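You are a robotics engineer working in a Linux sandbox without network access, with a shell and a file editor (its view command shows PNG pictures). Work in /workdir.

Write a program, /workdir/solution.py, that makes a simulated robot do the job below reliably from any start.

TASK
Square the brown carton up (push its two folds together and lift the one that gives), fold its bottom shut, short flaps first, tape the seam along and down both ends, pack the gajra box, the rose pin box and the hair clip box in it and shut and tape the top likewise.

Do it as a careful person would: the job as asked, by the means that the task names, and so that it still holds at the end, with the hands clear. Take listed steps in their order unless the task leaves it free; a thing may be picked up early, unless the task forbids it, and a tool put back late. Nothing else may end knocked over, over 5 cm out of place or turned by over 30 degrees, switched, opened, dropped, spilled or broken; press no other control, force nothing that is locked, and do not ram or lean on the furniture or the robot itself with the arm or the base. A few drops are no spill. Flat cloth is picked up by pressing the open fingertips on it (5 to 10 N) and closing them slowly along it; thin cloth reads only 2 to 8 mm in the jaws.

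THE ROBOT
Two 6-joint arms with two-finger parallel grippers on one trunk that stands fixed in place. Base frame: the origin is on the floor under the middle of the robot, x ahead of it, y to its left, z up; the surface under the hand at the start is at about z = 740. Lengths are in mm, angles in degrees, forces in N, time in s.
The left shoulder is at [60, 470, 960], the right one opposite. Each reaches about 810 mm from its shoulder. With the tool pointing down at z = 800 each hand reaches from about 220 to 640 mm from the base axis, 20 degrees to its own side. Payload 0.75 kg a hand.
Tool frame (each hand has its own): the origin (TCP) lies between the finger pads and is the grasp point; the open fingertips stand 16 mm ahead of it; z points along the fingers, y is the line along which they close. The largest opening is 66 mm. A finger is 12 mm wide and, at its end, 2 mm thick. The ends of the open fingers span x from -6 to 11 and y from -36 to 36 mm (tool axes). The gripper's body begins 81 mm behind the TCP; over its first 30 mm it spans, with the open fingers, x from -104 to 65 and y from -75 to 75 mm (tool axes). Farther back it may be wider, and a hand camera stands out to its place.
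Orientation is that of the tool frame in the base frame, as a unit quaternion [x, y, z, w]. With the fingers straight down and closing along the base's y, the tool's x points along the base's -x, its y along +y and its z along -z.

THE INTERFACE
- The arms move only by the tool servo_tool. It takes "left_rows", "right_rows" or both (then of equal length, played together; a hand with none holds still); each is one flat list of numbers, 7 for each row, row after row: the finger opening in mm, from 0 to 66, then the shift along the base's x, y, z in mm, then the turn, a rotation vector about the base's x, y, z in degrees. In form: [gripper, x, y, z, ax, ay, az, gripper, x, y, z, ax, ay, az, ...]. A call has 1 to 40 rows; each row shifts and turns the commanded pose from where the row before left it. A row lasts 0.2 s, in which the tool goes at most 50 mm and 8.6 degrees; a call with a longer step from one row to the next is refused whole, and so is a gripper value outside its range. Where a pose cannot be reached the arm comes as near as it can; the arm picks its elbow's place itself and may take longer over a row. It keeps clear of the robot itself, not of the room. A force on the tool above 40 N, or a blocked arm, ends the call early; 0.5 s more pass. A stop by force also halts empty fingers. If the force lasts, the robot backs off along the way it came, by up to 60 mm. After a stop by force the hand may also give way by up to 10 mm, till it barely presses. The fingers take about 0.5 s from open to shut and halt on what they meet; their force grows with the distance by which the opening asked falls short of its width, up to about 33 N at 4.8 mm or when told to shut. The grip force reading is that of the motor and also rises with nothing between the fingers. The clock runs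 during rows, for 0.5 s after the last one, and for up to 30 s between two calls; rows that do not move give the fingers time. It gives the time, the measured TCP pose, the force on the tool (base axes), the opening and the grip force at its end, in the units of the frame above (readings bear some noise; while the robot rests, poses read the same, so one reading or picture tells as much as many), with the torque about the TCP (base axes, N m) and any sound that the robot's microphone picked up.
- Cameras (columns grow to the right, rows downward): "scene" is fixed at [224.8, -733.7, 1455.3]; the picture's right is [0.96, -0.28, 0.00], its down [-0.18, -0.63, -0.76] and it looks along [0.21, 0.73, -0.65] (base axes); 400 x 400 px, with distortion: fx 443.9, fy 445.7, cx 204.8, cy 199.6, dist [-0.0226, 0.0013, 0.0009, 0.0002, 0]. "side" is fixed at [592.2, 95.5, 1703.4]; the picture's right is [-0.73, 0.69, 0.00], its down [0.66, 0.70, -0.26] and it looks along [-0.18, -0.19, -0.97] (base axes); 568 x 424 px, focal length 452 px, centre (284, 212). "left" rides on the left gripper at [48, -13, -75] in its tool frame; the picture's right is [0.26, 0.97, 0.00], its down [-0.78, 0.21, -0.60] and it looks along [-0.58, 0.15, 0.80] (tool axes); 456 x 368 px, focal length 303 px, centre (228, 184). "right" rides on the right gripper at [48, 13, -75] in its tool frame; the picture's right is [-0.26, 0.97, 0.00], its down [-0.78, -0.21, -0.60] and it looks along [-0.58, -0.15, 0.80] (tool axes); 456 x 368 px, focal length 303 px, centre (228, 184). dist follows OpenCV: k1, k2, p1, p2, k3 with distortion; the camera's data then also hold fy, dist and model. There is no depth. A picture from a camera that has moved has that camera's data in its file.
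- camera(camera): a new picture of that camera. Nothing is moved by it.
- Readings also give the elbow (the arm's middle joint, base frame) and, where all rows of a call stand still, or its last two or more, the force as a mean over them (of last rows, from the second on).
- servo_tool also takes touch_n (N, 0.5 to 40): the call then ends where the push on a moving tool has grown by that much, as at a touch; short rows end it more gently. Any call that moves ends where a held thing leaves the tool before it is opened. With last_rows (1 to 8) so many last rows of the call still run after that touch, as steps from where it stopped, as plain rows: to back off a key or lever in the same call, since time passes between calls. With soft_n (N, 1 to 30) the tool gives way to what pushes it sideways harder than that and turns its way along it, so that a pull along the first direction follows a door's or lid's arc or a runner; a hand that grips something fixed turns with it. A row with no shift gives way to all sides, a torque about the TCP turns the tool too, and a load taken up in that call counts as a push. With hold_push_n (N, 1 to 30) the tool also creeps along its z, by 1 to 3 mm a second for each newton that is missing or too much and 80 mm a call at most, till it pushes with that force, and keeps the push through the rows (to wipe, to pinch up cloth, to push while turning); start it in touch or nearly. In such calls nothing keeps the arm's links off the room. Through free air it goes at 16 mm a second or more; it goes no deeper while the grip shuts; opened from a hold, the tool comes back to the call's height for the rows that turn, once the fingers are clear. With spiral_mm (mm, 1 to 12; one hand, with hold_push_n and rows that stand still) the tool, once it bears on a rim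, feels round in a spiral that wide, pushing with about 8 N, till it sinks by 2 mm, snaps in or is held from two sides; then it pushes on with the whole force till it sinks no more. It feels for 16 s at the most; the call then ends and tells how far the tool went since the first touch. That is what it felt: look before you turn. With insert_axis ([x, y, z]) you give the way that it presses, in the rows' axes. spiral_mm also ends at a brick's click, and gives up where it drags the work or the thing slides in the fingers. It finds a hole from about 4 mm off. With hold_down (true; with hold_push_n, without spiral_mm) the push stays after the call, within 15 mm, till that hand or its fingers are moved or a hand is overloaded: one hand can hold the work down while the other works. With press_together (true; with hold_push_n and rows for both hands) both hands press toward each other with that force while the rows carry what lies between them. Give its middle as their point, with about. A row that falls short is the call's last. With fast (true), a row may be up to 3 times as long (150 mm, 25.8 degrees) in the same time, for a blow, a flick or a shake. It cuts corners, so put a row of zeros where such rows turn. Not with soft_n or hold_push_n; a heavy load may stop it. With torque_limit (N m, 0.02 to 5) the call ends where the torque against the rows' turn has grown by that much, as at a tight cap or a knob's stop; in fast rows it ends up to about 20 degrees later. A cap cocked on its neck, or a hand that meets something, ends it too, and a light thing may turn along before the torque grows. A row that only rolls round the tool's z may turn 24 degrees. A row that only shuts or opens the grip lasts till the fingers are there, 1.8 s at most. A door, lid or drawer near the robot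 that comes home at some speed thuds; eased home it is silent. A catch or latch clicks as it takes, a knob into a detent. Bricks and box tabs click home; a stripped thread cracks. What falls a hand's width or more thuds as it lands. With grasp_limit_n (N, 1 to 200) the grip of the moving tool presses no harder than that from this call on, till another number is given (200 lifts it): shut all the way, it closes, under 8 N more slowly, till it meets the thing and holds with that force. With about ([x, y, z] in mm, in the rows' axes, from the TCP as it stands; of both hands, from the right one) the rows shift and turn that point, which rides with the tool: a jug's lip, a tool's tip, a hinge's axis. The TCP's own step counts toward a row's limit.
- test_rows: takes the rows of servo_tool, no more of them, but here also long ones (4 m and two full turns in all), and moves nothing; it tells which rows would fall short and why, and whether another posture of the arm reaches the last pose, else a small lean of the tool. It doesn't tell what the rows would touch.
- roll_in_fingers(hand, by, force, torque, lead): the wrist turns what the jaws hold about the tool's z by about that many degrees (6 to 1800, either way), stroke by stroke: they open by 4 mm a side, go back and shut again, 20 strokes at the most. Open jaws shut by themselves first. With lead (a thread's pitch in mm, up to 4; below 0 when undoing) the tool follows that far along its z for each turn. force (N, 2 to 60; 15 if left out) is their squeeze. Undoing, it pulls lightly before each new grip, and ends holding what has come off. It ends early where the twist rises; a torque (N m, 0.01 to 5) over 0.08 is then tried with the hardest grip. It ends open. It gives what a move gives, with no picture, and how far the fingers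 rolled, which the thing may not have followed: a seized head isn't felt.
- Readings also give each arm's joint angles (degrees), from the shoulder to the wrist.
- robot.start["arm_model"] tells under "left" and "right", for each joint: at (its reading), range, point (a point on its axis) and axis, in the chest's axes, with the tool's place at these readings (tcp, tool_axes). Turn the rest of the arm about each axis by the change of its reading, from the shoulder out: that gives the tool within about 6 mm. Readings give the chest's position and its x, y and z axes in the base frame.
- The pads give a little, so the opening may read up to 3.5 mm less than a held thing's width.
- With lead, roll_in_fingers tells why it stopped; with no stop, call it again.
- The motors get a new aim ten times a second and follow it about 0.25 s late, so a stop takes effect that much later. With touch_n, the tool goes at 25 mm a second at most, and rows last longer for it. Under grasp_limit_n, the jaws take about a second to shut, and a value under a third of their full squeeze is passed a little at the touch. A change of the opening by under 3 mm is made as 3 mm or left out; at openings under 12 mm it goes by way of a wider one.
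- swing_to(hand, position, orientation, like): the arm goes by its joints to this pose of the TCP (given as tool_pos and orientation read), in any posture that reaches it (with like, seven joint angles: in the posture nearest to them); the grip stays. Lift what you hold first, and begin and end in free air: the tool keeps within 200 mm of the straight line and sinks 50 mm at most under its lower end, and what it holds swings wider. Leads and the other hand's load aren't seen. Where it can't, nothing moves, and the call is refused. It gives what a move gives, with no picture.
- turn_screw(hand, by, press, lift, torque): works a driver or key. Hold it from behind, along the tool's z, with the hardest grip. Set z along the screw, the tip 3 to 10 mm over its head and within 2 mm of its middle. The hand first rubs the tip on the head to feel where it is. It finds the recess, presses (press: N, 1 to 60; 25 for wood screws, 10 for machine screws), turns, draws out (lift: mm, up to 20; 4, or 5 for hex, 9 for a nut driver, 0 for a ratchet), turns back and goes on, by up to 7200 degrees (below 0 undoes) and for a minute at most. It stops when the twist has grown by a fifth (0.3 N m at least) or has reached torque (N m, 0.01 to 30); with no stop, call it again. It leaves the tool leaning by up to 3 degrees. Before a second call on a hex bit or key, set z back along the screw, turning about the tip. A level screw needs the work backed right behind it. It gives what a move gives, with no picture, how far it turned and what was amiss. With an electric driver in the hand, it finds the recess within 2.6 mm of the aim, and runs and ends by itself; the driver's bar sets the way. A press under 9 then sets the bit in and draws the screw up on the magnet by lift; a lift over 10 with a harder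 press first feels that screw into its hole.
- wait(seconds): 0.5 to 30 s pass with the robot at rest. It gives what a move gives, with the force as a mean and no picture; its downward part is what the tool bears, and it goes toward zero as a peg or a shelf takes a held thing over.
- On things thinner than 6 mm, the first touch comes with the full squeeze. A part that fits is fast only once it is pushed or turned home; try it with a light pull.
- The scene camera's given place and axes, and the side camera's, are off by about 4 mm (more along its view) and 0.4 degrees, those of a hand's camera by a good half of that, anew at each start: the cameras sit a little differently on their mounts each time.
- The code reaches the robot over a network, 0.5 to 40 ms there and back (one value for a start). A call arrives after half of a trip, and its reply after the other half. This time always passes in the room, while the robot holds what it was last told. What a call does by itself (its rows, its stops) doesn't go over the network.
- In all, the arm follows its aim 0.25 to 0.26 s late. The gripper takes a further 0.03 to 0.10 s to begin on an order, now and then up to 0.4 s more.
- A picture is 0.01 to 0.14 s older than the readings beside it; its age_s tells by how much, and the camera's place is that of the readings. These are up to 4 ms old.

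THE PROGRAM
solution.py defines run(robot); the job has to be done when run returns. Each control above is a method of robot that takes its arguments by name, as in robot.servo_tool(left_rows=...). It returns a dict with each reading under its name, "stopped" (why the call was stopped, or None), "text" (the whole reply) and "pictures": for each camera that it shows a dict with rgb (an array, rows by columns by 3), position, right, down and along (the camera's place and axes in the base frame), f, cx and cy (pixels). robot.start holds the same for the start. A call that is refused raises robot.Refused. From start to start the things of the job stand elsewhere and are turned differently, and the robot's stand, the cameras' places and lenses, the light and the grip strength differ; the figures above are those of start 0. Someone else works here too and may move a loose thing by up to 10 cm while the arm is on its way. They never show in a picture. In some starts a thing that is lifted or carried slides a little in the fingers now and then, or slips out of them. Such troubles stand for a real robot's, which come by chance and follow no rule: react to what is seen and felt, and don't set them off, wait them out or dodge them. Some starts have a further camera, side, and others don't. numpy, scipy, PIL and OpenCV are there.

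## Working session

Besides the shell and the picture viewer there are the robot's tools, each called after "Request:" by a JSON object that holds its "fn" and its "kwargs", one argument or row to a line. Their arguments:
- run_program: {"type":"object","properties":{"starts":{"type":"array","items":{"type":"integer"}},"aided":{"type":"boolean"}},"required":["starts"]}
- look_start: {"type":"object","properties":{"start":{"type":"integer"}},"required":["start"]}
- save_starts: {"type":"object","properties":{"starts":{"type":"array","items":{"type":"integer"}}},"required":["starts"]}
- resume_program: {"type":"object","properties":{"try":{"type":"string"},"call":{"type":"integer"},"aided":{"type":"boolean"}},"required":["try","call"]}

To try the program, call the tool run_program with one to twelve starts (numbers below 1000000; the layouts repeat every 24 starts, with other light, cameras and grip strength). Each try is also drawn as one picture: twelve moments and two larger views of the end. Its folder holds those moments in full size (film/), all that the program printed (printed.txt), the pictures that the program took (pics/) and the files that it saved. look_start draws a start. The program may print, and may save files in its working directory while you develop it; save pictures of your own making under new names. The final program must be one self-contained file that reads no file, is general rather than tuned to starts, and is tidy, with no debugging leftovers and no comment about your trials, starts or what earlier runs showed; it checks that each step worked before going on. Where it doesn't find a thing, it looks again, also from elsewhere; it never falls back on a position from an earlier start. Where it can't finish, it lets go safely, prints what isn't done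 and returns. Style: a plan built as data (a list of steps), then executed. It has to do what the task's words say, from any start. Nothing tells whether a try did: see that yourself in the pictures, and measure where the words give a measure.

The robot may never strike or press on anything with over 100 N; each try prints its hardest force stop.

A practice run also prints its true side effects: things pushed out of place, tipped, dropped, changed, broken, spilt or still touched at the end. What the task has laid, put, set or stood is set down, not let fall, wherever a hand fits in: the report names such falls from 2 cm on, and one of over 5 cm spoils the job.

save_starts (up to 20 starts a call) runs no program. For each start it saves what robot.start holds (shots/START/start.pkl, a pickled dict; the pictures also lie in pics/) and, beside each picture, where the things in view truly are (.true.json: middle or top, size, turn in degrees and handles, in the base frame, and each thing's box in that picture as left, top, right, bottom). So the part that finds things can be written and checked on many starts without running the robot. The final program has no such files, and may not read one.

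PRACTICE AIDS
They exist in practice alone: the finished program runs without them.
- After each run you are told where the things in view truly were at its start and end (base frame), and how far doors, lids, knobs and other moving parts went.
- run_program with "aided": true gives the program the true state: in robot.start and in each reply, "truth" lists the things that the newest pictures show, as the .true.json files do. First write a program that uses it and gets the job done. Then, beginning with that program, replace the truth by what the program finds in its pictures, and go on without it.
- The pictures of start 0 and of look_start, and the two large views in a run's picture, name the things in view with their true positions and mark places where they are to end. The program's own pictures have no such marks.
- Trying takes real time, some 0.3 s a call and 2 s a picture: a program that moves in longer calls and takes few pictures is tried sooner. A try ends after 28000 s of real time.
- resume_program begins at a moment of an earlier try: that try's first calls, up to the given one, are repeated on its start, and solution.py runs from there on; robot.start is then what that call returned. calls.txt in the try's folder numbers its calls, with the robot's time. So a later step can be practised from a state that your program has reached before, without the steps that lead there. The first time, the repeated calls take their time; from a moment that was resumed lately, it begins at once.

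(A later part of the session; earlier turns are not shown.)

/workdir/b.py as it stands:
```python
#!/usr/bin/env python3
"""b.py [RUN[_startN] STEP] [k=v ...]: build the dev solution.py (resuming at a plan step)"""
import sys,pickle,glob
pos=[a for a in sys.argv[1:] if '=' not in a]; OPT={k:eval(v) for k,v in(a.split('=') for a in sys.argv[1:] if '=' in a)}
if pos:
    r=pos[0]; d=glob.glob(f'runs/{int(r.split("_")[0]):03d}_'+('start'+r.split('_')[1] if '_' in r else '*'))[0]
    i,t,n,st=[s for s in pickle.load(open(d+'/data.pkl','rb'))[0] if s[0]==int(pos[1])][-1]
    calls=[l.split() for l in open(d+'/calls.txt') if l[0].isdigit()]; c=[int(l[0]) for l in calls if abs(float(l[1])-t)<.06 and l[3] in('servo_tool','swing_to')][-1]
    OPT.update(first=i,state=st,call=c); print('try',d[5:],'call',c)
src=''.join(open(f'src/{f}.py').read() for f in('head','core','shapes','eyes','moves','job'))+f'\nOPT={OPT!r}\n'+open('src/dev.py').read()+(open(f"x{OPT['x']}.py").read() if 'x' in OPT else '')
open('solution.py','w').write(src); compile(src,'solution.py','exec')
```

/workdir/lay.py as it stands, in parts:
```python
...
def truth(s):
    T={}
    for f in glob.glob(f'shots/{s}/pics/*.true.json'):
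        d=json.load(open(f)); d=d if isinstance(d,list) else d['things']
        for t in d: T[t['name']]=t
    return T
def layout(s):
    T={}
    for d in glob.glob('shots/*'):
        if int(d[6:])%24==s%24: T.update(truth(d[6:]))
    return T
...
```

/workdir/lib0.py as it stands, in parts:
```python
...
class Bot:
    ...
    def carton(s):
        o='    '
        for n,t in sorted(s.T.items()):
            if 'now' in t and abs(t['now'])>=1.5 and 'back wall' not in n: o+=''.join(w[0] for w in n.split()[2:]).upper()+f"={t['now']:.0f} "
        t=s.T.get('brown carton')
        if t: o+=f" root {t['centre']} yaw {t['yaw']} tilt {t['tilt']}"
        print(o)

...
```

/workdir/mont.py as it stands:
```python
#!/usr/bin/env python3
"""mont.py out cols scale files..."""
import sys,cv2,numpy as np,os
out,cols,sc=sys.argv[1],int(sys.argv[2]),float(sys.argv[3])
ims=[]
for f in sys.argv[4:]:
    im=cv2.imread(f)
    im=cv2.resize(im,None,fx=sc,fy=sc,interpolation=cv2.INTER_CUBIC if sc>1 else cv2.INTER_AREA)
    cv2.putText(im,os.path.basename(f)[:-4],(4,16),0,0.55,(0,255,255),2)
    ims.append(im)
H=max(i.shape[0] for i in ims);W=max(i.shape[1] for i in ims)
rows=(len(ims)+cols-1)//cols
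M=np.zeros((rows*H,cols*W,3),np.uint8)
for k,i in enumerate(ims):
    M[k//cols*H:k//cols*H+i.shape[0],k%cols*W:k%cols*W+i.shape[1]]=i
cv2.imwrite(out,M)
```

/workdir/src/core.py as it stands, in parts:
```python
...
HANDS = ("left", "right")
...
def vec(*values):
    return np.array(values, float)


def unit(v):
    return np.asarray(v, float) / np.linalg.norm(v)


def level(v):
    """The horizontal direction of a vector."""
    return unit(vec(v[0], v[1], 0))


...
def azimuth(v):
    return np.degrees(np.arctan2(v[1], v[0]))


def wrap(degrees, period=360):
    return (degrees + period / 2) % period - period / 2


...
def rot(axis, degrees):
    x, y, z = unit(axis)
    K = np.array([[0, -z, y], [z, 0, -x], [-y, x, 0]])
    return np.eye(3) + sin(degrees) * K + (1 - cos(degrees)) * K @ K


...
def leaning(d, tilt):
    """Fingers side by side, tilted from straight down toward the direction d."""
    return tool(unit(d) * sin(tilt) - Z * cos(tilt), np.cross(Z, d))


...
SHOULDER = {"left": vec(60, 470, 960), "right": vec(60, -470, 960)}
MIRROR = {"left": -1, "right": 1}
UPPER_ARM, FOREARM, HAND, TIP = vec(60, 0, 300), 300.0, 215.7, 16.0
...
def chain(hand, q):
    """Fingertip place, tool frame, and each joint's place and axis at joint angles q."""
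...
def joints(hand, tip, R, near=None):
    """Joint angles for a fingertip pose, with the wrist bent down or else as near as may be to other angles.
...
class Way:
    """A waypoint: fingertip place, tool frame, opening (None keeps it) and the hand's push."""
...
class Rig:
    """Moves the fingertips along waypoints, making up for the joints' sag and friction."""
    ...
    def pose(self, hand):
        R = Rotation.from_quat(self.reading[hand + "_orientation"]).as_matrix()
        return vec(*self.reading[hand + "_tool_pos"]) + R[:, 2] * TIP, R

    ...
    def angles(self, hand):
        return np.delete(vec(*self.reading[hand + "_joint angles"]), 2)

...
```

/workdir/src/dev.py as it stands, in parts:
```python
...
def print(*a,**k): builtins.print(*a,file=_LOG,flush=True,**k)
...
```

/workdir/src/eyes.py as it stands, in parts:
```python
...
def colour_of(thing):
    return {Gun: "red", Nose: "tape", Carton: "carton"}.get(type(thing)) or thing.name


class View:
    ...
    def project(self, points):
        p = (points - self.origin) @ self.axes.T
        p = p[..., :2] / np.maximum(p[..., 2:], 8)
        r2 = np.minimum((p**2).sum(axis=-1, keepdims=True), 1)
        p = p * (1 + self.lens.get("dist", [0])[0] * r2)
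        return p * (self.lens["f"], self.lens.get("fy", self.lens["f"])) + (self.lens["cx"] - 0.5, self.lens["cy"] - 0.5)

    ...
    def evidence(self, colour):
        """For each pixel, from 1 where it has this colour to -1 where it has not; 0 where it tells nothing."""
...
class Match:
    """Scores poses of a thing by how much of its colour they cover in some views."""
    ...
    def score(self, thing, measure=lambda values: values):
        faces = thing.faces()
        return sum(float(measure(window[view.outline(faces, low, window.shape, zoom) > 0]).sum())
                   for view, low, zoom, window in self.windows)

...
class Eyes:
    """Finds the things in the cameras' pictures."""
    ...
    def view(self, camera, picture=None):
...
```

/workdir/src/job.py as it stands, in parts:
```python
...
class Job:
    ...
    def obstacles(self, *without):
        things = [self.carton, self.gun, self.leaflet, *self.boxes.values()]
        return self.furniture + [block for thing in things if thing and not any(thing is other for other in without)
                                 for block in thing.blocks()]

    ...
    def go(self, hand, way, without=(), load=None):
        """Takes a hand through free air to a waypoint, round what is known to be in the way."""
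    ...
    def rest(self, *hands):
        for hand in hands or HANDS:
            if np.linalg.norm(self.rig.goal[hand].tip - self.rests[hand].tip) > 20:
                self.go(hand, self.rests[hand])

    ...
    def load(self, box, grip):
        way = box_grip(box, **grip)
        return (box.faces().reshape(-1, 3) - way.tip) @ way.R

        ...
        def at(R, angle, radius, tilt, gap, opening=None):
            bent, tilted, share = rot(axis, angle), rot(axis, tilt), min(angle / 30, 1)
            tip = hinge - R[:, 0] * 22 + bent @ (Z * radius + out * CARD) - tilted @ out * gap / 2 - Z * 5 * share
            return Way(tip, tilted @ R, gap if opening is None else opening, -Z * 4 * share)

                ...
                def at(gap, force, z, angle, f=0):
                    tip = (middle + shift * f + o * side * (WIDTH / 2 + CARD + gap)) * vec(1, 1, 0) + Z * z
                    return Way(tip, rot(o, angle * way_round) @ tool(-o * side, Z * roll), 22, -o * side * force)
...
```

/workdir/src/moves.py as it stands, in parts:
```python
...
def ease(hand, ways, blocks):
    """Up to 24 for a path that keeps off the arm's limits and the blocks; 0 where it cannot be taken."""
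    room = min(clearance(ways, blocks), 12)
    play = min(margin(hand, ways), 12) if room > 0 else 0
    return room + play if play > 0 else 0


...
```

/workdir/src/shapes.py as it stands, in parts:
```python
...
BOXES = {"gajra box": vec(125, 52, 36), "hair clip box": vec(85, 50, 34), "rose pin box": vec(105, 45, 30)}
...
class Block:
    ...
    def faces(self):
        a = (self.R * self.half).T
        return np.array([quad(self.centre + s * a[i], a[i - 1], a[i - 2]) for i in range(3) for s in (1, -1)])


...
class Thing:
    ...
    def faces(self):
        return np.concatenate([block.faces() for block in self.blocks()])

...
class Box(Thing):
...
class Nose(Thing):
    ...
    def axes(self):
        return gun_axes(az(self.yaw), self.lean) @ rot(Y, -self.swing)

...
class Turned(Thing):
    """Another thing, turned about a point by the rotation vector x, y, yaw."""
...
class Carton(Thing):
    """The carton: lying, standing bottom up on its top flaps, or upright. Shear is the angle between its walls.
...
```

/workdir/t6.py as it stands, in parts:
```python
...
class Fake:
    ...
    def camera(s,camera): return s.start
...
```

View /workdir/v/a.png

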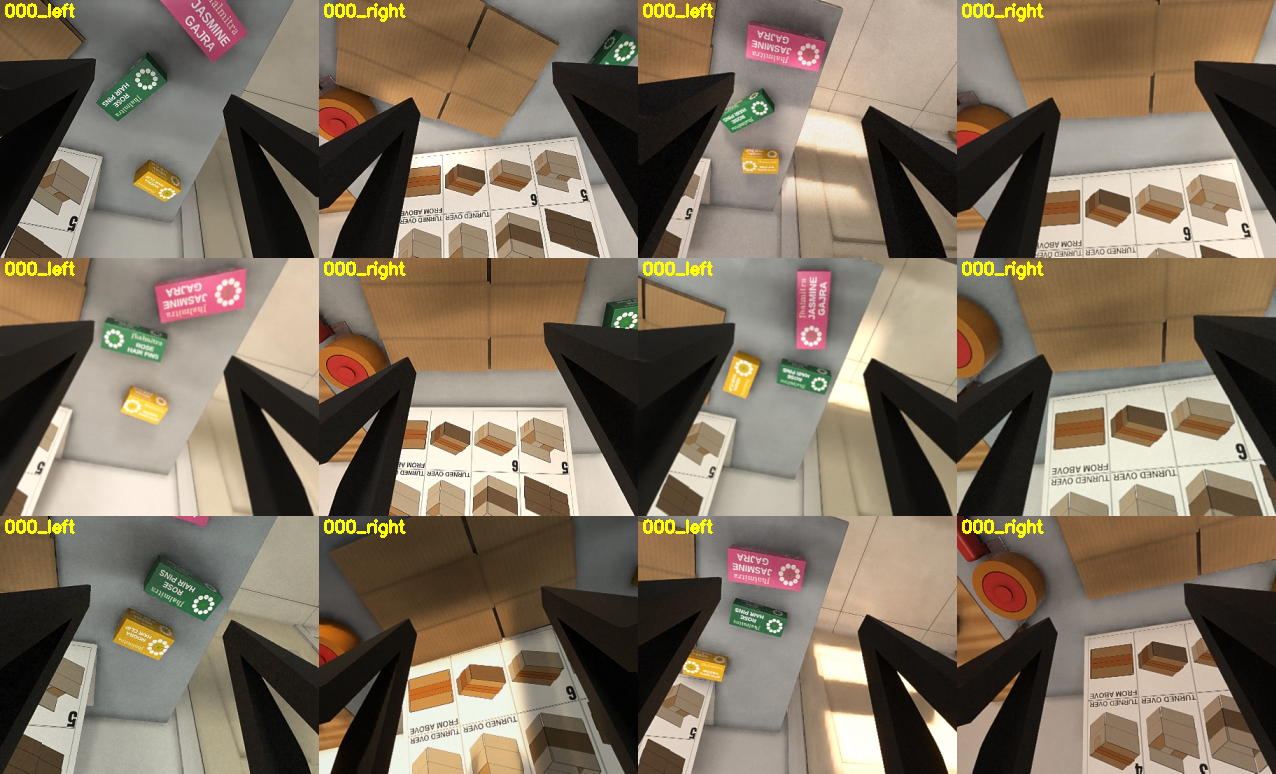

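```bash
cd /workdir && cat > t9.py <<'E'
import numpy as np,pickle,sys,glob,lay
np.set_printoptions(precision=1,suppress=True,linewidth=200)
exec(''.join(open(f'src/{f}.py').read() for f in('head','core','shapes','eyes','moves','job')))
class Bot:
    def __init__(s,d): s.start=pickle.load(open(f'shots/{d}/start.pkl','rb'))
def one(n):
    T=lay.truth(n); bot=Bot(n); rig=Rig(bot); eyes=Eyes(rig); out=[]
    try:
        boxes=[Box(*T[b]['centre'][:2],T[b]['yaw'],b,BOXES[b]) for b in BOXES]
        t=T['brown carton left wall']; u=np.cross(Z,-vec(*t['axis'])); c=vec(*t['pivot'])-u*30; carton=Carton(c[0],c[1],wrap(azimuth(u)+90,180)-90)
    except KeyError: return
    for h in HANDS:
        v=eyes.view(h,bot.start['pictures'][h]); tip,R=rig.pose(h); wrist=tip-R[:,2]*HAND
        ms=[(Match([v],th,60),th) for th in boxes+[carton]]
        def sc(w): return sum(m.score(Turned(*(R@w),th,wrist))*(.3 if th is carton else 1) for m,th in ms)
        w=np.zeros(3); best=sc(w); st=2
        while st>.05:
            b=best
            for d in np.r_[np.eye(3),-np.eye(3)]*st:
                s=sc(w+d)
                if s>best: best,w=s,w+d
            if best==b: st/=2
        out+=list(-w)
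    return n,out
if __name__=='__main__':
    from multiprocessing import Pool
    r=[x for x in Pool(2).map(one,sorted(int(d[6:]) for d in glob.glob('shots/*'))) if x]
    for n,o in r[:14]: print(n,np.array(o))
    A=np.array([o for n,o in r]); print('mean',A.mean(0),'sd',A.std(0),'max',abs(A).max(0)); print(np.sort(A[:,2])); print(np.sort(A[:,5]))
E
OMP_NUM_THREADS=1 python3 t9.py
```

```text
0 [ 2.9  0.2 -0.6 -1.  -0.8 -4.2]
1 [-1.4  0.1 -0.1  0.3 -1.1 -5.6]
2 [ 0.9  0.2 -1.9  3.  -3.  -5. ]
3 [ 3.1  2.6 -0.   0.8 -0.1 -3. ]
4 [-2.  -2.   3.  -2.8 -0.2  2.4]
5 [-1.9  1.1  0.6  4.6 -1.9 -0.2]
6 [-0.2 -1.5  0.8 -0.5  2.2 -1.2]
7 [-2.4 -1.2 -0.6  0.5  1.2 -1.8]
8 [-2.6 -1.2  5.6 -0.4 -2.3 -4.1]
9 [-0.2  2.7 -4.  -0.3 -1.2  2.6]
10 [-1.1 -2.2  0.1  1.4 -2.2 -0.2]
11 [-2.5 -1.9  1.1  2.5 -0.2 -2. ]
12 [ 1.  -0.8 -3.   2.6 -1.6 -0.6]
13 [ 0.3  1.6  1.2 -1.2 -3.1 -4.8]
mean [ 0.2  0.1  0.1  0.5 -1.  -1.2] sd [1.5 1.5 2.2 1.8 1.3 2.6] max [3.1 3.2 6.1 4.6 3.6 5.7]
[-4.1 -4.  -3.4 -3.3 -3.2 -3.1 -3.  -3.  -2.9 -2.4 -2.2 -2.1 -1.9 -1.9 -1.7 -1.6 -1.4 -1.  -0.8 -0.6 -0.6 -0.3 -0.2 -0.2 -0.2 -0.1 -0.  -0.  -0.   0.1  0.1  0.1  0.1  0.1  0.2  0.2  0.2  0.4  0.4
  0.6  0.6  0.8  0.8  0.8  0.8  0.8  1.1  1.2  1.2  1.2  1.2  1.4  1.5  1.8  1.9  1.9  2.7  2.8  3.   4.4  4.7  5.   5.6  6.1]
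[-5.7 -5.6 -5.  -4.9 -4.9 -4.8 -4.7 -4.6 -4.6 -4.6 -4.5 -4.4 -4.4 -4.2 -4.2 -4.1 -3.4 -3.2 -3.  -2.9 -2.6 -2.  -1.9 -1.9 -1.8 -1.8 -1.6 -1.5 -1.4 -1.2 -1.2 -1.1 -1.  -0.9 -0.8 -0.8 -0.6 -0.6 -0.6
 -0.6 -0.6 -0.5 -0.2 -0.2 -0.1  0.1  0.2  0.4  0.4  1.8  1.8  1.8  2.1  2.1  2.2  2.3  2.3  2.4  2.6  2.6  3.2  3.2  3.4  3.7]
```

```bash
cd /workdir
cat > x2.py <<'E'

def looks(job):
    rng=np.random.default_rng(1)
    for hand in HANDS:
        pic=job.rig.robot.start['pictures'][hand]; cam=vec(48,13*MIRROR[hand],-91); ax=vec(-.58,-.15*MIRROR[hand],.8); opts=[]
        for roll,tilt,dist in product(range(0,360,45),(0,25,50),(290,)):
            d=level(job.carton.at()-SHOULDER[hand]); R=leaning(d,tilt)@rot(Z,roll)
            tip=job.carton.at()-R@ax*dist-R@cam; w=Way(tip,R,66)
            if tip[2]>790 and (R@ax)[2]<-.55 and ease(hand,[w],job.obstacles())>14: opts.append(w)
        opts.sort(key=lambda w:joints(hand,w.tip,w.R)[5]); print(hand,len(opts))
        for w in [opts[i] for i in np.unique(np.linspace(0,len(opts)-1,9).round().astype(int))]:
            job.go(hand,w); job.rig.robot.camera(camera=hand)
        job.rest(hand)
PLAN=PLAN[:1]+[('looks',looks)]
E
./b.py x=2
```

```text
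(no output)
```

Request:
{"fn": "run_program", "kwargs": {
  "starts": [2,5,8,13],
  "aided": true
}}

```text
start 2: the program ran to its end; ended at 101 s after 37 calls; force stops 0; side effects: none; picture: runs/087_start2/film.png
truly, at the start (base frame, mm): brown carton middle [415.0, -110.0, 742.0], turned -98.0 degrees; gajra box middle [347.0, 162.0, 758.0], turned -63.0 degrees; brown carton inside top [376.0, -105.0, 813.0], turned -98.0 degrees; rose pin box middle [447.0, 85.0, 755.0], turned 90.0 degrees; hair clip box middle [583.0, 137.0, 757.0], turned 79.0 degrees; brown carton left bottom flap middle [342.0, -69.0, 748.0], turned to 0.0 degrees (shut 90.0, open 0.0); brown carton front bottom flap middle [334.0, -99.0, 742.0], turned to 0.0 degrees (shut 90.0, open 0.0); brown carton back bottom flap middle [314.0, -237.0, 751.0], turned to 0.0 degrees (shut 90.0, open 0.0); brown carton left wall middle [419.0, -80.0, 748.0], turned to 2.0 degrees (shut 90.0, open 0.0); brown carton back wall middle [395.0, -249.0, 751.0], turned to 178.0 degrees (shut 90.0, open 0.0); brown carton left top flap middle [496.0, -91.0, 748.0], turned to 0.0 degrees (shut 90.0, open 0.0); brown carton front top flap middle [495.0, -122.0, 742.0], turned to 0.0 degrees (shut 90.0, open 0.0); brown carton back top flap middle [475.0, -260.0, 751.0], turned to 0.0 degrees (shut 90.0, open 0.0); red tape gun middle [427.0, -432.0, 769.0], turned 4.0 degrees; carton leaflet middle [724.0, -231.0, 873.0], turned -96.0 degrees
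truly, at the end (base frame, mm): brown carton middle [415.0, -110.0, 742.0], turned -98.0 degrees; gajra box middle [347.0, 162.0, 758.0], turned -63.0 degrees; brown carton inside top [376.0, -105.0, 813.0], turned -98.0 degrees; rose pin box middle [447.0, 85.0, 755.0], turned 90.0 degrees; hair clip box middle [583.0, 137.0, 757.0], turned 79.0 degrees; red tape gun middle [427.0, -432.0, 769.0], turned 4.0 degrees; silk kerchief middle [463.0, -641.0, 765.0], its own corners [[355.0, -660.0, 804.0], [375.0, -545.0, 740.0], [603.0, -679.0, 741.0], [513.0, -765.0, 776.0]], 27% lying open; brown carton right wall middle [390.0, -279.0, 744.0], turned to 2.0 degrees (shut 90.0, open 0.0); brown carton back bottom flap middle [314.0, -237.0, 751.0], turned to 0.0 degrees (shut 90.0, open 0.0); brown carton back wall middle [395.0, -249.0, 751.0], turned to 178.0 degrees (shut 90.0, open 0.0); brown carton back top flap middle [475.0, -260.0, 751.0], turned to 0.0 degrees (shut 90.0, open 0.0)
truly, parts that move: brown carton left bottom flap turns from 90 (shut) to 0 (open) degrees: 0 at the start, 0 to 0 on the way, 0 at the end; brown carton front bottom flap turns from 90 (shut) to 0 (open) degrees: 0 at the start, 0 to 0 on the way, 0 at the end; brown carton back bottom flap turns from 90 (shut) to 0 (open) degrees: 0 at the start, 0 to 0 on the way, 0 at the end; brown carton left wall turns from 90 (shut) to 0 (open) degrees: 2 at the start, 2 to 2 on the way, 2 at the end; brown carton back wall turns from 90 (shut) to 0 (open) degrees: 178 at the start, 178 to 178 on the way, 178 at the end; brown carton left top flap turns from 90 (shut) to 0 (open) degrees: 0 at the start, 0 to 0 on the way, 0 at the end; brown carton front top flap turns from 90 (shut)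 to 0 (open) degrees: 0 at the start, 0 to 0 on the way, 0 at the end; brown carton back top flap turns from 90 (shut) to 0 (open) degrees: 0 at the start, 0 to 0 on the way, 0 at the end

start 5: the program ran to its end; ended at 12 s after 6 calls; force stops 0; side effects: none; picture: runs/087_start5/film.png
truly, at the start (base frame, mm): brown carton middle [443.0, -216.0, 742.0], turned -90.0 degrees; gajra box middle [353.0, 4.0, 758.0], turned -86.0 degrees; brown carton inside top [403.0, -216.0, 813.0], turned -90.0 degrees; rose pin box middle [453.0, 4.0, 755.0], turned -95.0 degrees; hair clip box middle [595.0, -95.0, 757.0], turned 84.0 degrees; brown carton back wall middle [443.0, -356.0, 751.0], turned to 178.0 degrees (shut 90.0, open 0.0); brown carton back top flap middle [524.0, -356.0, 751.0], turned to 0.0 degrees (shut 90.0, open 0.0); brown carton back bottom flap middle [362.0, -356.0, 751.0], turned to 0.0 degrees (shut 90.0, open 0.0); brown carton left wall middle [443.0, -186.0, 748.0], turned to 2.0 degrees (shut 90.0, open 0.0); brown carton front top flap middle [524.0, -216.0, 742.0], turned to 0.0 degrees (shut 90.0, open 0.0); brown carton front bottom flap middle [362.0, -216.0, 742.0], turned to 0.0 degrees (shut 90.0, open 0.0); brown carton left top flap middle [520.0, -186.0, 748.0], turned to 0.0 degrees (shut 90.0, open 0.0); brown carton left bottom flap middle [366.0, -186.0, 748.0], turned to 0.0 degrees (shut 90.0, open 0.0); carton leaflet middle [742.0, -286.0, 873.0], turned -90.0 degrees; red tape gun middle [462.0, -587.0, 769.0], turned 2.0 degrees
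truly, at the end (base frame, mm): brown carton middle [443.0, -216.0, 742.0], turned -90.0 degrees; gajra box middle [353.0, 4.0, 758.0], turned -86.0 degrees; brown carton inside top [403.0, -216.0, 813.0], turned -90.0 degrees; rose pin box middle [453.0, 4.0, 755.0], turned -95.0 degrees; hair clip box middle [595.0, -95.0, 757.0], turned 84.0 degrees; red tape gun middle [462.0, -587.0, 769.0], turned 2.0 degrees; silk kerchief middle [463.0, -791.0, 765.0], its own corners [[355.0, -810.0, 804.0], [375.0, -695.0, 740.0], [603.0, -829.0, 741.0], [513.0, -915.0, 776.0]], 27% lying open; brown carton back bottom flap middle [362.0, -356.0, 751.0], turned to 0.0 degrees (shut 90.0, open 0.0)
truly, parts that move: brown carton back wall turns from 90 (shut) to 0 (open) degrees: 178 at the start, 178 to 178 on the way, 178 at the end; brown carton back top flap turns from 90 (shut) to 0 (open) degrees: 0 at the start, 0 to 0 on the way, 0 at the end; brown carton back bottom flap turns from 90 (shut) to 0 (open) degrees: 0 at the start, 0 to 0 on the way, 0 at the end; brown carton left wall turns from 90 (shut) to 0 (open) degrees: 2 at the start, 2 to 2 on the way, 2 at the end; brown carton front top flap turns from 90 (shut) to 0 (open) degrees: 0 at the start, 0 to 0 on the way, 0 at the end; brown carton front bottom flap turns from 90 (shut) to 0 (open) degrees: 0 at the start, 0 to 0 on the way, 0 at the end; brown carton left top flap turns from 90 (shut) to 0 (open) degrees: 0 at the start, 0 to 0 on the way, 0 at the end; brown carton left bottom flap turns from 90 (shut) to 0 (open) degrees: 0 at the start, 0 to 0 on the way, 0 at the end

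start 8: the program ran to its end; ended at 90 s after 33 calls; force stops 0; side effects: none; picture: runs/087_start8/film.png
truly, at the start (base frame, mm): brown carton middle [393.0, -116.0, 742.0], turned -90.0 degrees; gajra box middle [303.0, 104.0, 758.0], turned -86.0 degrees; brown carton inside top [353.0, -116.0, 813.0], turned -90.0 degrees; rose pin box middle [423.0, 45.0, 755.0], turned -91.0 degrees; hair clip box middle [591.0, 103.0, 757.0], turned 123.0 degrees; brown carton left bottom flap middle [316.0, -86.0, 748.0], turned to 0.0 degrees (shut 90.0, open 0.0); brown carton front bottom flap middle [312.0, -116.0, 742.0], turned to 0.0 degrees (shut 90.0, open 0.0); brown carton left wall middle [393.0, -86.0, 748.0], turned to 2.0 degrees (shut 90.0, open 0.0); brown carton back bottom flap middle [312.0, -256.0, 751.0], turned to 0.0 degrees (shut 90.0, open 0.0); brown carton back wall middle [393.0, -256.0, 751.0], turned to 178.0 degrees (shut 90.0, open 0.0); brown carton left top flap middle [470.0, -86.0, 748.0], turned to 0.0 degrees (shut 90.0, open 0.0); brown carton right bottom flap middle [316.0, -286.0, 744.0], turned to -0.0 degrees (shut 90.0, open 0.0); brown carton front top flap middle [474.0, -116.0, 742.0], turned to 0.0 degrees (shut 90.0, open 0.0); brown carton right wall middle [393.0, -286.0, 744.0], turned to 2.0 degrees (shut 90.0, open 0.0); brown carton back top flap middle [474.0, -256.0, 751.0], turned to 0.0 degrees (shut 90.0, open 0.0); brown carton right top flap middle [470.0, -286.0, 744.0], turned to -0.0 degrees (shut 90.0, open 0.0)
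truly, at the end (base frame, mm): gajra box middle [303.0, 104.0, 758.0], turned -86.0 degrees; brown carton inside top [353.0, -116.0, 813.0], turned -90.0 degrees; rose pin box middle [423.0, 45.0, 755.0], turned -91.0 degrees; hair clip box middle [591.0, 103.0, 757.0], turned 123.0 degrees; brown carton right bottom flap middle [316.0, -286.0, 744.0], turned to -0.0 degrees (shut 90.0, open 0.0); brown carton back bottom flap middle [312.0, -256.0, 751.0], turned to 0.0 degrees (shut 90.0, open 0.0); red tape gun middle [412.0, -487.0, 769.0], turned 2.0 degrees; brown carton right wall middle [393.0, -286.0, 744.0], turned to 2.0 degrees (shut 90.0, open 0.0); brown carton back wall middle [393.0, -256.0, 751.0], turned to 178.0 degrees (shut 90.0, open 0.0); brown carton right top flap middle [470.0, -286.0, 744.0], turned to -0.0 degrees (shut 90.0, open 0.0); brown carton back top flap middle [474.0, -256.0, 751.0], turned to 0.0 degrees (shut 90.0, open 0.0); brown carton front bottom flap middle [312.0, -116.0, 742.0], turned to 0.0 degrees (shut 90.0, open 0.0); brown carton left bottom flap middle [316.0, -86.0, 748.0], turned to 0.0 degrees (shut 90.0, open 0.0); silk kerchief middle [413.0, -691.0, 765.0], its own corners [[305.0, -710.0, 804.0], [325.0, -595.0, 740.0], [553.0, -729.0, 741.0], [463.0, -815.0, 776.0]], 27% lying open; brown carton left wall middle [393.0, -86.0, 748.0], turned to 2.0 degrees (shut 90.0, open 0.0)
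truly, parts that move: brown carton left bottom flap turns from 90 (shut) to 0 (open) degrees: 0 at the start, 0 to 0 on the way, 0 at the end; brown carton front bottom flap turns from 90 (shut) to 0 (open) degrees: 0 at the start, 0 to 0 on the way, 0 at the end; brown carton left wall turns from 90 (shut) to 0 (open) degrees: 2 at the start, 2 to 2 on the way, 2 at the end; brown carton back bottom flap turns from 90 (shut) to 0 (open) degrees: 0 at the start, 0 to 0 on the way, 0 at the end; brown carton back wall turns from 90 (shut) to 0 (open) degrees: 178 at the start, 178 to 178 on the way, 178 at the end; brown carton left top flap turns from 90 (shut) to 0 (open) degrees: 0 at the start, 0 to 0 on the way, 0 at the end; brown carton right bottom flap turns from 90 (shut) to 0 (open) degrees: -0 at the start, -0 to -0 on the way, -0 at the end; brown carton front top flap turns from 90 (shut) to 0 (open) degrees: 0 at the start, 0 to 0 on the way, 0 at the end

start 13: the program ran to its end; ended at 89 s after 34 calls; force stops 0; side effects: none; picture: runs/087_start13/film.png
truly, at the start (base frame, mm): brown carton middle [473.0, -22.0, 742.0], turned -97.0 degrees; gajra box middle [318.0, 163.0, 758.0], turned -110.0 degrees; brown carton inside top [434.0, -18.0, 813.0], turned -97.0 degrees; rose pin box middle [441.0, 185.0, 755.0], turned 96.0 degrees; hair clip box middle [594.0, 190.0, 757.0], turned 50.0 degrees; brown carton front bottom flap middle [392.0, -13.0, 742.0], turned to 0.0 degrees (shut 90.0, open 0.0); brown carton left bottom flap middle [400.0, 17.0, 748.0], turned to 0.0 degrees (shut 90.0, open 0.0); brown carton back bottom flap middle [376.0, -152.0, 751.0], turned to 0.0 degrees (shut 90.0, open 0.0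); brown carton right bottom flap middle [376.0, -182.0, 744.0], turned to -0.0 degrees (shut 90.0, open 0.0); brown carton left wall middle [477.0, 8.0, 748.0], turned to 2.0 degrees (shut 90.0, open 0.0); brown carton back wall middle [457.0, -161.0, 751.0], turned to 178.0 degrees (shut 90.0, open 0.0); brown carton right wall middle [453.0, -191.0, 744.0], turned to 2.0 degrees (shut 90.0, open 0.0); brown carton left top flap middle [554.0, -2.0, 748.0], turned to 0.0 degrees (shut 90.0, open 0.0); brown carton front top flap middle [554.0, -32.0, 742.0], turned to 0.0 degrees (shut 90.0, open 0.0); brown carton back top flap middle [538.0, -171.0, 751.0], turned to 0.0 degrees (shut 90.0, open 0.0); brown carton right top flap middle [530.0, -200.0, 744.0], turned to -0.0 degrees (shut 90.0, open 0.0)
truly, at the end (base frame, mm): gajra box middle [318.0, 163.0, 758.0], turned -110.0 degrees; brown carton inside top [434.0, -18.0, 813.0], turned -97.0 degrees; rose pin box middle [441.0, 185.0, 755.0], turned 96.0 degrees; hair clip box middle [594.0, 190.0, 757.0], turned 50.0 degrees; silk kerchief middle [463.0, -641.0, 765.0], its own corners [[355.0, -660.0, 804.0], [375.0, -545.0, 740.0], [603.0, -679.0, 741.0], [513.0, -765.0, 776.0]], 27% lying open; red tape gun middle [456.0, -414.0, 769.0], turned -8.0 degrees
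truly, parts that move: brown carton front bottom flap turns from 90 (shut) to 0 (open) degrees: 0 at the start, 0 to 0 on the way, 0 at the end; brown carton left bottom flap turns from 90 (shut) to 0 (open) degrees: 0 at the start, 0 to 0 on the way, 0 at the end; brown carton back bottom flap turns from 90 (shut) to 0 (open) degrees: 0 at the start, 0 to 0 on the way, 0 at the end; brown carton right bottom flap turns from 90 (shut) to 0 (open) degrees: -0 at the start, -0 to -0 on the way, -0 at the end; brown carton left wall turns from 90 (shut) to 0 (open) degrees: 2 at the start, 2 to 2 on the way, 2 at the end; brown carton back wall turns from 90 (shut) to 0 (open) degrees: 178 at the start, 178 to 178 on the way, 178 at the end; brown carton right wall turns from 90 (shut) to 0 (open) degrees: 2 at the start, 2 to 2 on the way, 2 at the end; brown carton left top flap turns from 90 (shut) to 0 (open) degrees: 0 at the start, 0 to 0 on the way, 0 at the end
```

```bash
cd /workdir; for s in 2 5 8 13; do echo S$s; cut -c1-170 runs/087_start$s/log.txt; done; ./mont.py v/a.png 5 0.6 $(ls runs/087_start2/pics/*_{left,right}.png | grep -v /000_)
```

```text
S2
== 0 look over the table [0|0] L[339 98 1006] e[0 0 0] F[0 0 0] g66 R[327 -133 1003] e[0 0 0] F[0 0 0] g66
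  gun red t 434,-429,4 err 7,3,0
  box gajra 352,162,118 err 4,-0,0
  box hair  588,138,79 err 5,0,0
  box rose  452,85,91 err 6,0,1
== 1 looks [10|4] T 405,-180,-99 sh2
left 4
right 14
== END [101|37] T 405,-180,-99 sh2
real 65s
S5
== 0 look over the table [0|0] L[289 18 1049] e[0 0 0] F[0 0 0] g66 R[447 -336 1016] e[0 0 0] F[-1 0 0] g66
  gun red t 466,-586,3 err 4,1,1
  box gajra 360,4,94 err 6,-0,-0
  box hair  604,-94,85 err 9,2,1
  box rose  460,5,84 err 7,1,-0
== 1 looks [10|4] T 443,-286,-90 sh2
left 0
!! FAILED IndexError('list index out of range') ['run:1706', 'looks:1725']
[10|6] T 443,-286,-90 sh2
real 11s
S8
== 0 look over the table [0|0] L[345 74 992] e[0 0 0] F[0 -1 0] g66 R[322 -144 1012] e[0 0 0] F[0 -1 1] g66
  gun red t 413,-484,2 err 1,3,0
  box gajra 303,110,94 err 0,6,0
  box hair  593,110,122 err 2,6,-1
  box rose  423,51,88 err 0,6,-0
== 1 looks [6|4] T 393,-186,-90 sh2
left 3
right 14
== END [90|33] T 393,-186,-90 sh2
real 57s
S13
== 0 look over the table [0|0] L[357 217 1010] e[0 0 0] F[0 0 0] g66 R[283 -50 1021] e[0 0 0] F[0 0 0] g66
  gun red t 458,-412,-9 err 2,2,-1
  box gajra 320,162,70 err 2,-0,0
  box hair  596,192,231 err 2,2,1
  box rose  442,185,-84 err 1,0,0
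== 1 looks [9|4] T 465,-92,-97 sh2
left 4
right 11
== END [90|34] T 465,-92,-97 sh2
real 58s
```

View /workdir/v/a.png

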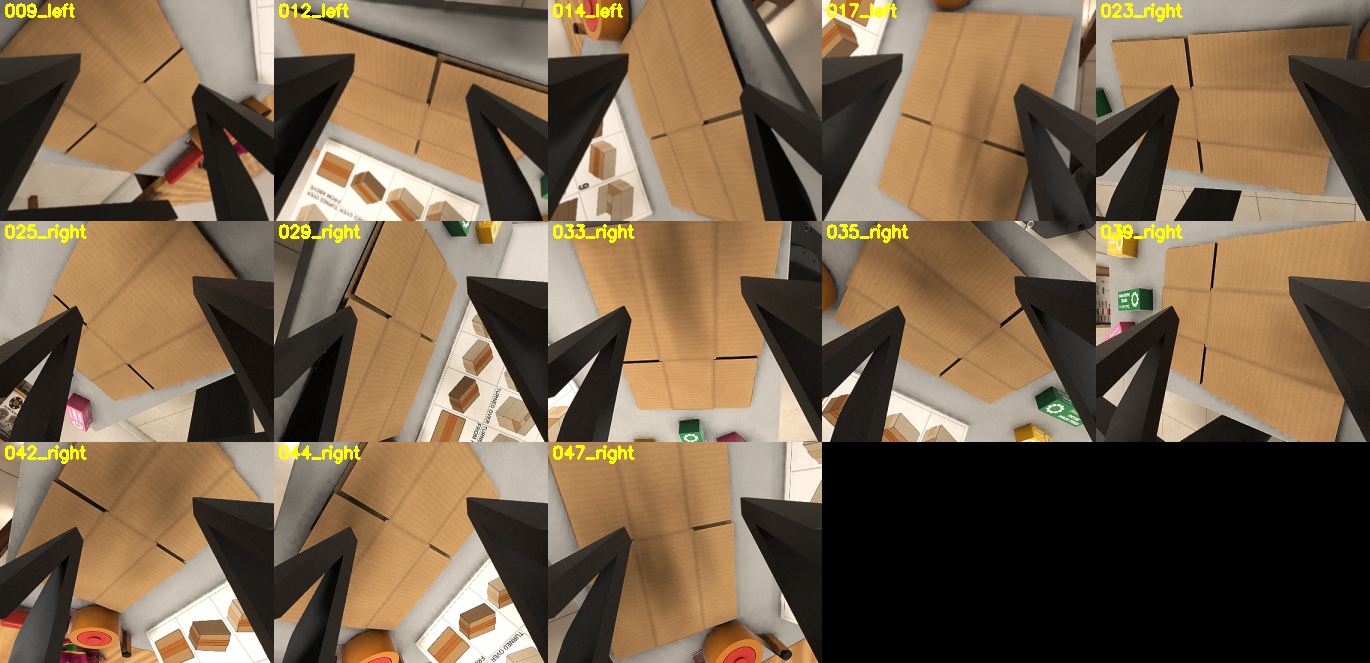

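```bash
cd /workdir && cat t6.py | head -30; cat > t10.py <<'E'
import numpy as np,pickle,sys,glob,lay,json,time
from PIL import Image
from scipy.optimize import least_squares
np.set_printoptions(precision=1,suppress=True,linewidth=200)
exec(''.join(open(f'src/{f}.py').read() for f in('head','core','shapes','eyes','moves','job')))
class Bot:
    def __init__(s,st): s.start=st
def load(d):
    SN,SH=pickle.load(open(d+'/data.pkl','rb')); fs=sorted(f for f in glob.glob(d+'/pics/*.png') if '/000_' not in f and '/50' not in f); out=[]
    assert len(fs)==len(SH),(len(fs),len(SH))
    for f,(n,cam,r,T) in zip(fs,SH):
        p=json.load(open(f[:-3]+'json')); p['rgb']=np.array(Image.open(f).convert('RGB')); out.append((cam,r,p,T))
    return out
def moved(view,hand,q,d):
    (a,A),(b,B)=chain(hand,q)[:2],chain(hand,q+d)[:2]
    return lambda P:(P-b)@B@A.T+a
def rim(view,thing,back,reach):
    corners=thing.faces().reshape(-1,3); px=view.project(back(corners))
    if ((back(corners)-view.origin)@view.axes[2]).min()<30: return []
    hull=cv2.convexHull(px.astype(np.float32),returnPoints=False)[:,0]; ev=view.evidence(colour_of(thing)); out=[]
    steps=np.arange(-reach-4,reach+4.1,.5)
    for i,j in zip(hull,np.roll(hull,-1)):
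        L=np.linalg.norm(px[j]-px[i])
        if L<12: continue
        n=unit(px[j]-px[i])[::-1]*(1,-1); k=int(min(L/10,12)); P=corners[i]+(corners[j]-corners[i])*((np.arange(k)+.5)/k)[:,None]
        line=(view.project(back(P))[:,None]+steps[:,None]*n).astype(np.float32)
        v=cv2.remap(ev,line[...,0],line[...,1],cv2.INTER_LINEAR); step=cv2.filter2D(v,-1,np.r_[np.ones(8),0,-np.ones(8)][None]/16)[:,8:-8]
        for p,l,s in zip(P,line,step):
            if s.max()>.7: out.append((p,n,l[8+s.argmax()]))
    return out
def run(d):
    n=int(d.split('start')[1]); st=pickle.load(open(f'shots/{n}/start.pkl','rb')); rig=Rig(Bot(st)); eyes=Eyes(rig); T=lay.layout(n)
    things=[Box(*T[b]['centre'][:2],T[b]['yaw'],b,BOXES[b]) for b in BOXES]
    t=T['brown carton left wall']; u=np.cross(Z,-vec(*t['axis'])); c=vec(*t['pivot'])-u*30; things.append(Carton(c[0],c[1],wrap(azimuth(u)+90,180)-90))
    looks=[]
    for cam,r,p,_ in [(h,st,st['pictures'][h],0) for h in HANDS]+load(d):
        if cam in HANDS:
            rig.reading=r; looks.append((cam,joints(cam,*rig.pose(cam),rig.angles(cam)),eyes.view(cam,p)))
    return looks,things
SD=vec(.6,.6,.6,2,2,3)
def fit(looks,things,x=None,sd=SD):
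    x=np.zeros(12+3*len(things)) if x is None else x; sig=np.r_[sd,sd,np.tile((1,1,.4),len(things))]
    def D(x,h): return x[:6] if h=='left' else x[6:12]
    def place(x,i,P): th=things[i]; a,b,c=x[12+3*i:15+3*i]; return (P-th.at())@rot(Z,c).T+th.at()+vec(a,b,0)
    for reach in(45,15,6):
        obs=[]
        for k,(h,q,v) in enumerate(looks):
            back=moved(v,h,q,D(x,h))
            for i,th in enumerate(things):
                o=rim(v,th,lambda P:back(place(x,i,P)),reach)
                if o: obs.append((k,i,*map(np.array,zip(*o))))
        def res(x,split=False):
            backs=[moved(v,h,q,D(x,h)) for h,q,v in looks]
            r=[((looks[k][2].project(backs[k](place(x,i,P)))-u)*n).sum(1) for k,i,P,n,u in obs]
            return r if split else np.concatenate(r+[x/sig*3])
        x=least_squares(res,x,loss='soft_l1',f_scale=reach/3,max_nfev=10).x
    r=res(x,True)
    return x,[np.concatenate([a for a,o in zip(r,obs) if o[0]==k]+[[]]) for k in range(len(looks))]
if __name__=='__main__':
  for d in sys.argv[1:]:
    looks,things=run(d); t0=time.time(); x,r=fit(looks,things); print(d,'%.1fs'%(time.time()-t0),x[:6],x[6:12],x[12:])
    for (h,q,v),e in zip(looks,r):
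        o=6*(h=='right'); y,e1=fit([(h,q+x[o:o+6],v)],things) if 0 else (0,0)
        a=chain(h,q)[0]; b=chain(h,q+x[o:o+6])[0]
        print('  ',h[0],q.round(),len(e),'med %.1f rms %.1f mean %.1f'%(np.median(abs(e)),np.sqrt((e**2).mean()),e.mean()),'tip',b-a)
E
OMP_NUM_THREADS=1 python3 t10.py runs/087_start2 runs/087_start8 runs/087_start13
```

```text
import pickle,glob,sys,time,json
from PIL import Image
from scipy.optimize import least_squares
for f in('head','core','shapes','eyes','moves'): exec(open(f'src/{f}.py').read())
np.set_printoptions(precision=0,suppress=True,linewidth=200)
def shots(run):
    d=glob.glob(f'runs/{run:03d}_*')[0]; S=pickle.load(open(d+'/data.pkl','rb'))[1]
    P=sorted(f for f in glob.glob(d+'/pics/*.png') if '/000_' not in f)
    if len(P)!=len(S): print('mismatch',len(P),len(S))
    for f,(n,cam,rd,T) in zip(P[-len(S):],S):
        p=json.load(open(f[:-3]+'json')); p['rgb']=np.array(Image.open(f).convert('RGB')); yield n,cam,rd,T,p
class Fake:
    def __init__(s,rd,pics): s.start=dict(rd,pictures=pics)
    def camera(s,camera): return s.start
def truegun(T,R):
    g=T['red tape gun']; cc=vec(*g['centre']); d=cc-vec(*g['handles'][0]); G0=R@HALF_TURN@DOWN
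    G=rmat(least_squares(lambda w:np.r_[rmat(w)@G0@vec(93.7,17.8,0)-d,(np.degrees(np.arccos((rmat(w)@G0)[2,2]))-g['tilt'])*1.5,.3*w@G0[:,0]],vec(0,0,0)).x)@G0
    return cc+G@vec(141.5,-50.5,0),G
def held_from(tip,G):
    yaw=azimuth(np.cross(G[:,2],Z)); t=az(yaw); B=gun_axes(t,0).T@G
    return HeldGun(tip[0],tip[1],yaw,tip[2],np.degrees(np.arctan2(-G[:,0]@t,-G[2,0])),np.degrees(np.arcsin(G[:,0]@np.cross(Z,t))))
if __name__=='__main__':
  SH=list(shots(int(sys.argv[1]))); print(SH[0][4].keys()); ims=[]; white={}
  for a,b in zip(SH,SH[1:]):
    if (a[1],b[1])!=('side','scene'): continue
    eyes=Eyes(Rig(Fake(a[2],{'side':a[4],'scene':b[4]}))); eyes.white=white; V=eyes.views()
    if a[3]['red tape gun']['tilt']<45: continue
    tip,R=eyes.rig.pose('right'); r,G=truegun(b[3],R); guess=held_from(tip,R@HALF_TURN@DOWN); t=az(guess.yaw); A=np.array([t,np.cross(Z,t),Z])
    out=f'{a[0]} tip in gun {G.T@(r-tip)} guess {A@(guess.roller()-r)}'
    for W in(V[:1],V[1:],V):
runs/087_start2 3.9s [-0.2 -0.2 -0.   0.8 -0.6  1.2] [ 1.  -0.4  0.3 -5.4  0.5 -3.3] [ 1.3 -0.1 -0.1  2.   0.   0.   1.  -0.8 -0.   1.7 -4.4 -0.1]
   l [53. 22. 66.  0. 93. 53.] 69 med 0.6 rms 1.3 mean -0.1 tip [ 0.4 -2.5  1.6]
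   r [52. 15. 78.  0. 88. 51.] 44 med 1.4 rms 2.3 mean 0.5 tip [  8.  -10.6   2.2]
   l [  50.   53.   44.    6.   58. -104.] 44 med 2.2 rms 2.6 mean -1.1 tip [ 1.9 -1.9  3.5]
   l [73. 45. 64. -6. 47. 59.] 43 med 1.4 rms 2.3 mean -0.1 tip [ 0.9 -2.4  2.9]
   l [ 76.  41.  80. -48.  15. 146.] 33 med 1.3 rms 1.4 mean 0.2 tip [ 0.8 -1.2  2.8]
   l [ 68.  44.  61. -14.  25. 152.] 62 med 1.5 rms 2.7 mean 0.3 tip [ 1.6 -1.1  3.9]
   r [  23.   11.  109.   12.   37. -159.] 60 med 0.9 rms 1.8 mean 0.3 tip [-3.  -5.3 -1.3]
   r [  16.    4.  130.   24.   25. -133.] 47 med 1.1 rms 1.6 mean -0.7 tip [-5.7 -2.6 -2.1]
   r [  70.    5.  146. -123.   28. -122.] 46 med 0.9 rms 1.3 mean 0.2 tip [-7.9 10.2  6. ]
   r [ 30.   7. 114.  -0.  60. -55.] 68 med 1.4 rms 1.8 mean 0.2 tip [  3.1 -11.4   1.7]
   r [ 45.   4. 118.   0.  58.   5.] 66 med 1.1 rms 1.8 mean 0.0 tip [  6.  -10.4   1.4]
   r [ 14.   1. 142. 117.  22.  89.] 77 med 1.2 rms 1.7 mean -0.2 tip [-11.    9.1  -2.4]
   r [ 53.  32.  74.   0.  73. 104.] 42 med 1.9 rms 3.0 mean 0.1 tip [ 7.  -8.7  2.5]
   r [ 59.   9. 116. -15.  33. 120.] 42 med 1.7 rms 2.1 mean -0.1 tip [ 2.5 -2.6  3. ]
   r [ 49.  15. 100.  -6.  40. 148.] 49 med 1.6 rms 1.8 mean 0.0 tip [ 2.  -4.7  2.3]
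runs/087_start8 4.3s [ 0.   0.9 -0.7 -3.1  1.1 -4.6] [ 2.1  0.9 -0.8 -4.  -2.2 -4. ] [ 1.   0.2 -0.1 -0.2  3.5  0.   1.1  2.5  0.1  5.7 -0.4  1.5]
   l [54. 28. 60.  0. 93. 54.] 38 med 2.2 rms 2.8 mean -1.0 tip [ 8.6  7.5 -4.1]
   r [51. 13. 80.  0. 89. 51.] 47 med 1.6 rms 2.1 mean 0.8 tip [ 7.7 10.2 -1.9]
   l [  51.   50.   50.    7.   55. -105.] 56 med 0.7 rms 2.5 mean -0.3 tip [ 5.3  7.7 -8.6]
   l [74. 44. 67. -6. 46. 60.] 34 med 1.1 rms 1.4 mean 0.3 tip [ 7.5  3.9 -6.3]
   l [ 70.  42.  67. -15.  23. 154.] 46 med 0.8 rms 2.2 mean 0.6 tip [ 4.7  2.  -7.6]
   r [  24.    9.  112.   13.   36. -161.] 65 med 1.9 rms 3.5 mean 0.2 tip [ 6.2 10.3 -0.2]
   r [  17.    2.  131.   24.   25. -134.] 56 med 1.4 rms 1.6 mean -0.3 tip [ 6.8  7.5 -0.4]
   r [  73.    4.  148. -122.   29. -122.] 63 med 1.2 rms 1.7 mean -0.2 tip [-19.6  16.3  -4.2]
   r [ 30.   5. 116.   0.  59. -56.] 69 med 1.0 rms 1.5 mean -0.0 tip [11.1  6.6 -1.3]
   r [ 47.   2. 120.  -0.  58.   6.] 60 med 0.6 rms 2.6 mean 1.0 tip [ 9.2  9.3 -0.9]
   r [ 14.  -1. 144. 115.  23.  90.] 65 med 0.9 rms 3.2 mean -0.2 tip [-5.4  7.7 -8.7]
   r [ 56.  30.  78.   0.  72. 104.] 64 med 0.9 rms 1.8 mean 0.2 tip [ 3.6 12.  -2.9]
   r [ 62.   7. 118. -16.  32. 123.] 76 med 1.1 rms 1.7 mean -0.0 tip [-2.8 17.5  3. ]
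   r [ 50.  12. 104.  -6.  39. 148.] 73 med 1.1 rms 2.2 mean 0.6 tip [ 0.7 15.8  2.4]
runs/087_start13 4.1s [-1.6  1.3 -1.8  2.2  1.9 -2.7] [ 2.1  0.1 -0.1 -4.6 -2.7 -2.2] [ 5.   0.9  0.1  6.3  2.4 -0.   4.6  0.6 -0.   5.7  0.4  0.4]
   l [40.  7. 88.  0. 86. 40.] 53 med 0.5 rms 2.2 mean 0.5 tip [2.9 1.  0.5]
   r [62. 25. 59.  0. 97. 62.] 70 med 1.1 rms 1.5 mean 0.2 tip [4.9 9.6 0.6]
   l [  41.   41.   67.    8.   47. -108.] 49 med 1.2 rms 1.9 mean -0.5 tip [ 7.5  7.4 -4.5]
   l [57. 52. 38.  0. 89.  3.] 52 med 1.4 rms 2.2 mean 0.6 tip [ 5.3  6.1 -3.6]
   l [66. 37. 79. -7. 40. 61.] 34 med 1.0 rms 3.2 mean 0.8 tip [10.6  4.8 -5.7]
   l [ 62.  35.  80. -20.  17. 159.] 42 med 1.4 rms 1.7 mean -0.3 tip [16.5  7.7 -7.3]
   r [  30.   28.   83.    8.   45. -152.] 64 med 1.2 rms 2.3 mean -0.0 tip [ 3.4 11.2  3.2]
   r [  64.   16.  127. -124.   20. -130.] 56 med 0.7 rms 1.9 mean 0.7 tip [-24.   15.2  -3.2]
   r [  26.   18.  107.   13.   31. -118.] 61 med 1.0 rms 1.7 mean -0.5 tip [ 3.9 10.1  2.7]
   r [ 35.  24.  88.   0.  68. -53.] 78 med 1.0 rms 1.6 mean -0.0 tip [8.7 7.1 0.7]
   r [47. 21. 93. -0. 66.  4.] 63 med 1.2 rms 2.2 mean 0.9 tip [7.3 8.6 0.8]
   r [55. 33. 72. -0. 75. 57.] 48 med 1.7 rms 2.0 mean 0.1 tip [ 4.7 10.3  0.8]
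   r [ 24.  15. 122. 110.  15. 103.] 74 med 1.5 rms 3.0 mean 0.6 tip [-8.3  7.  -6.5]
   r [ 59.  24.  92. -10.  40. 112.] 55 med 1.4 rms 2.0 mean 0.3 tip [-3.3 15.5  6.2]
   r [ 50.  33.  71.  -4.  51. 143.] 64 med 1.7 rms 2.6 mean 0.9 tip [-0.3 13.8  5.7]
```

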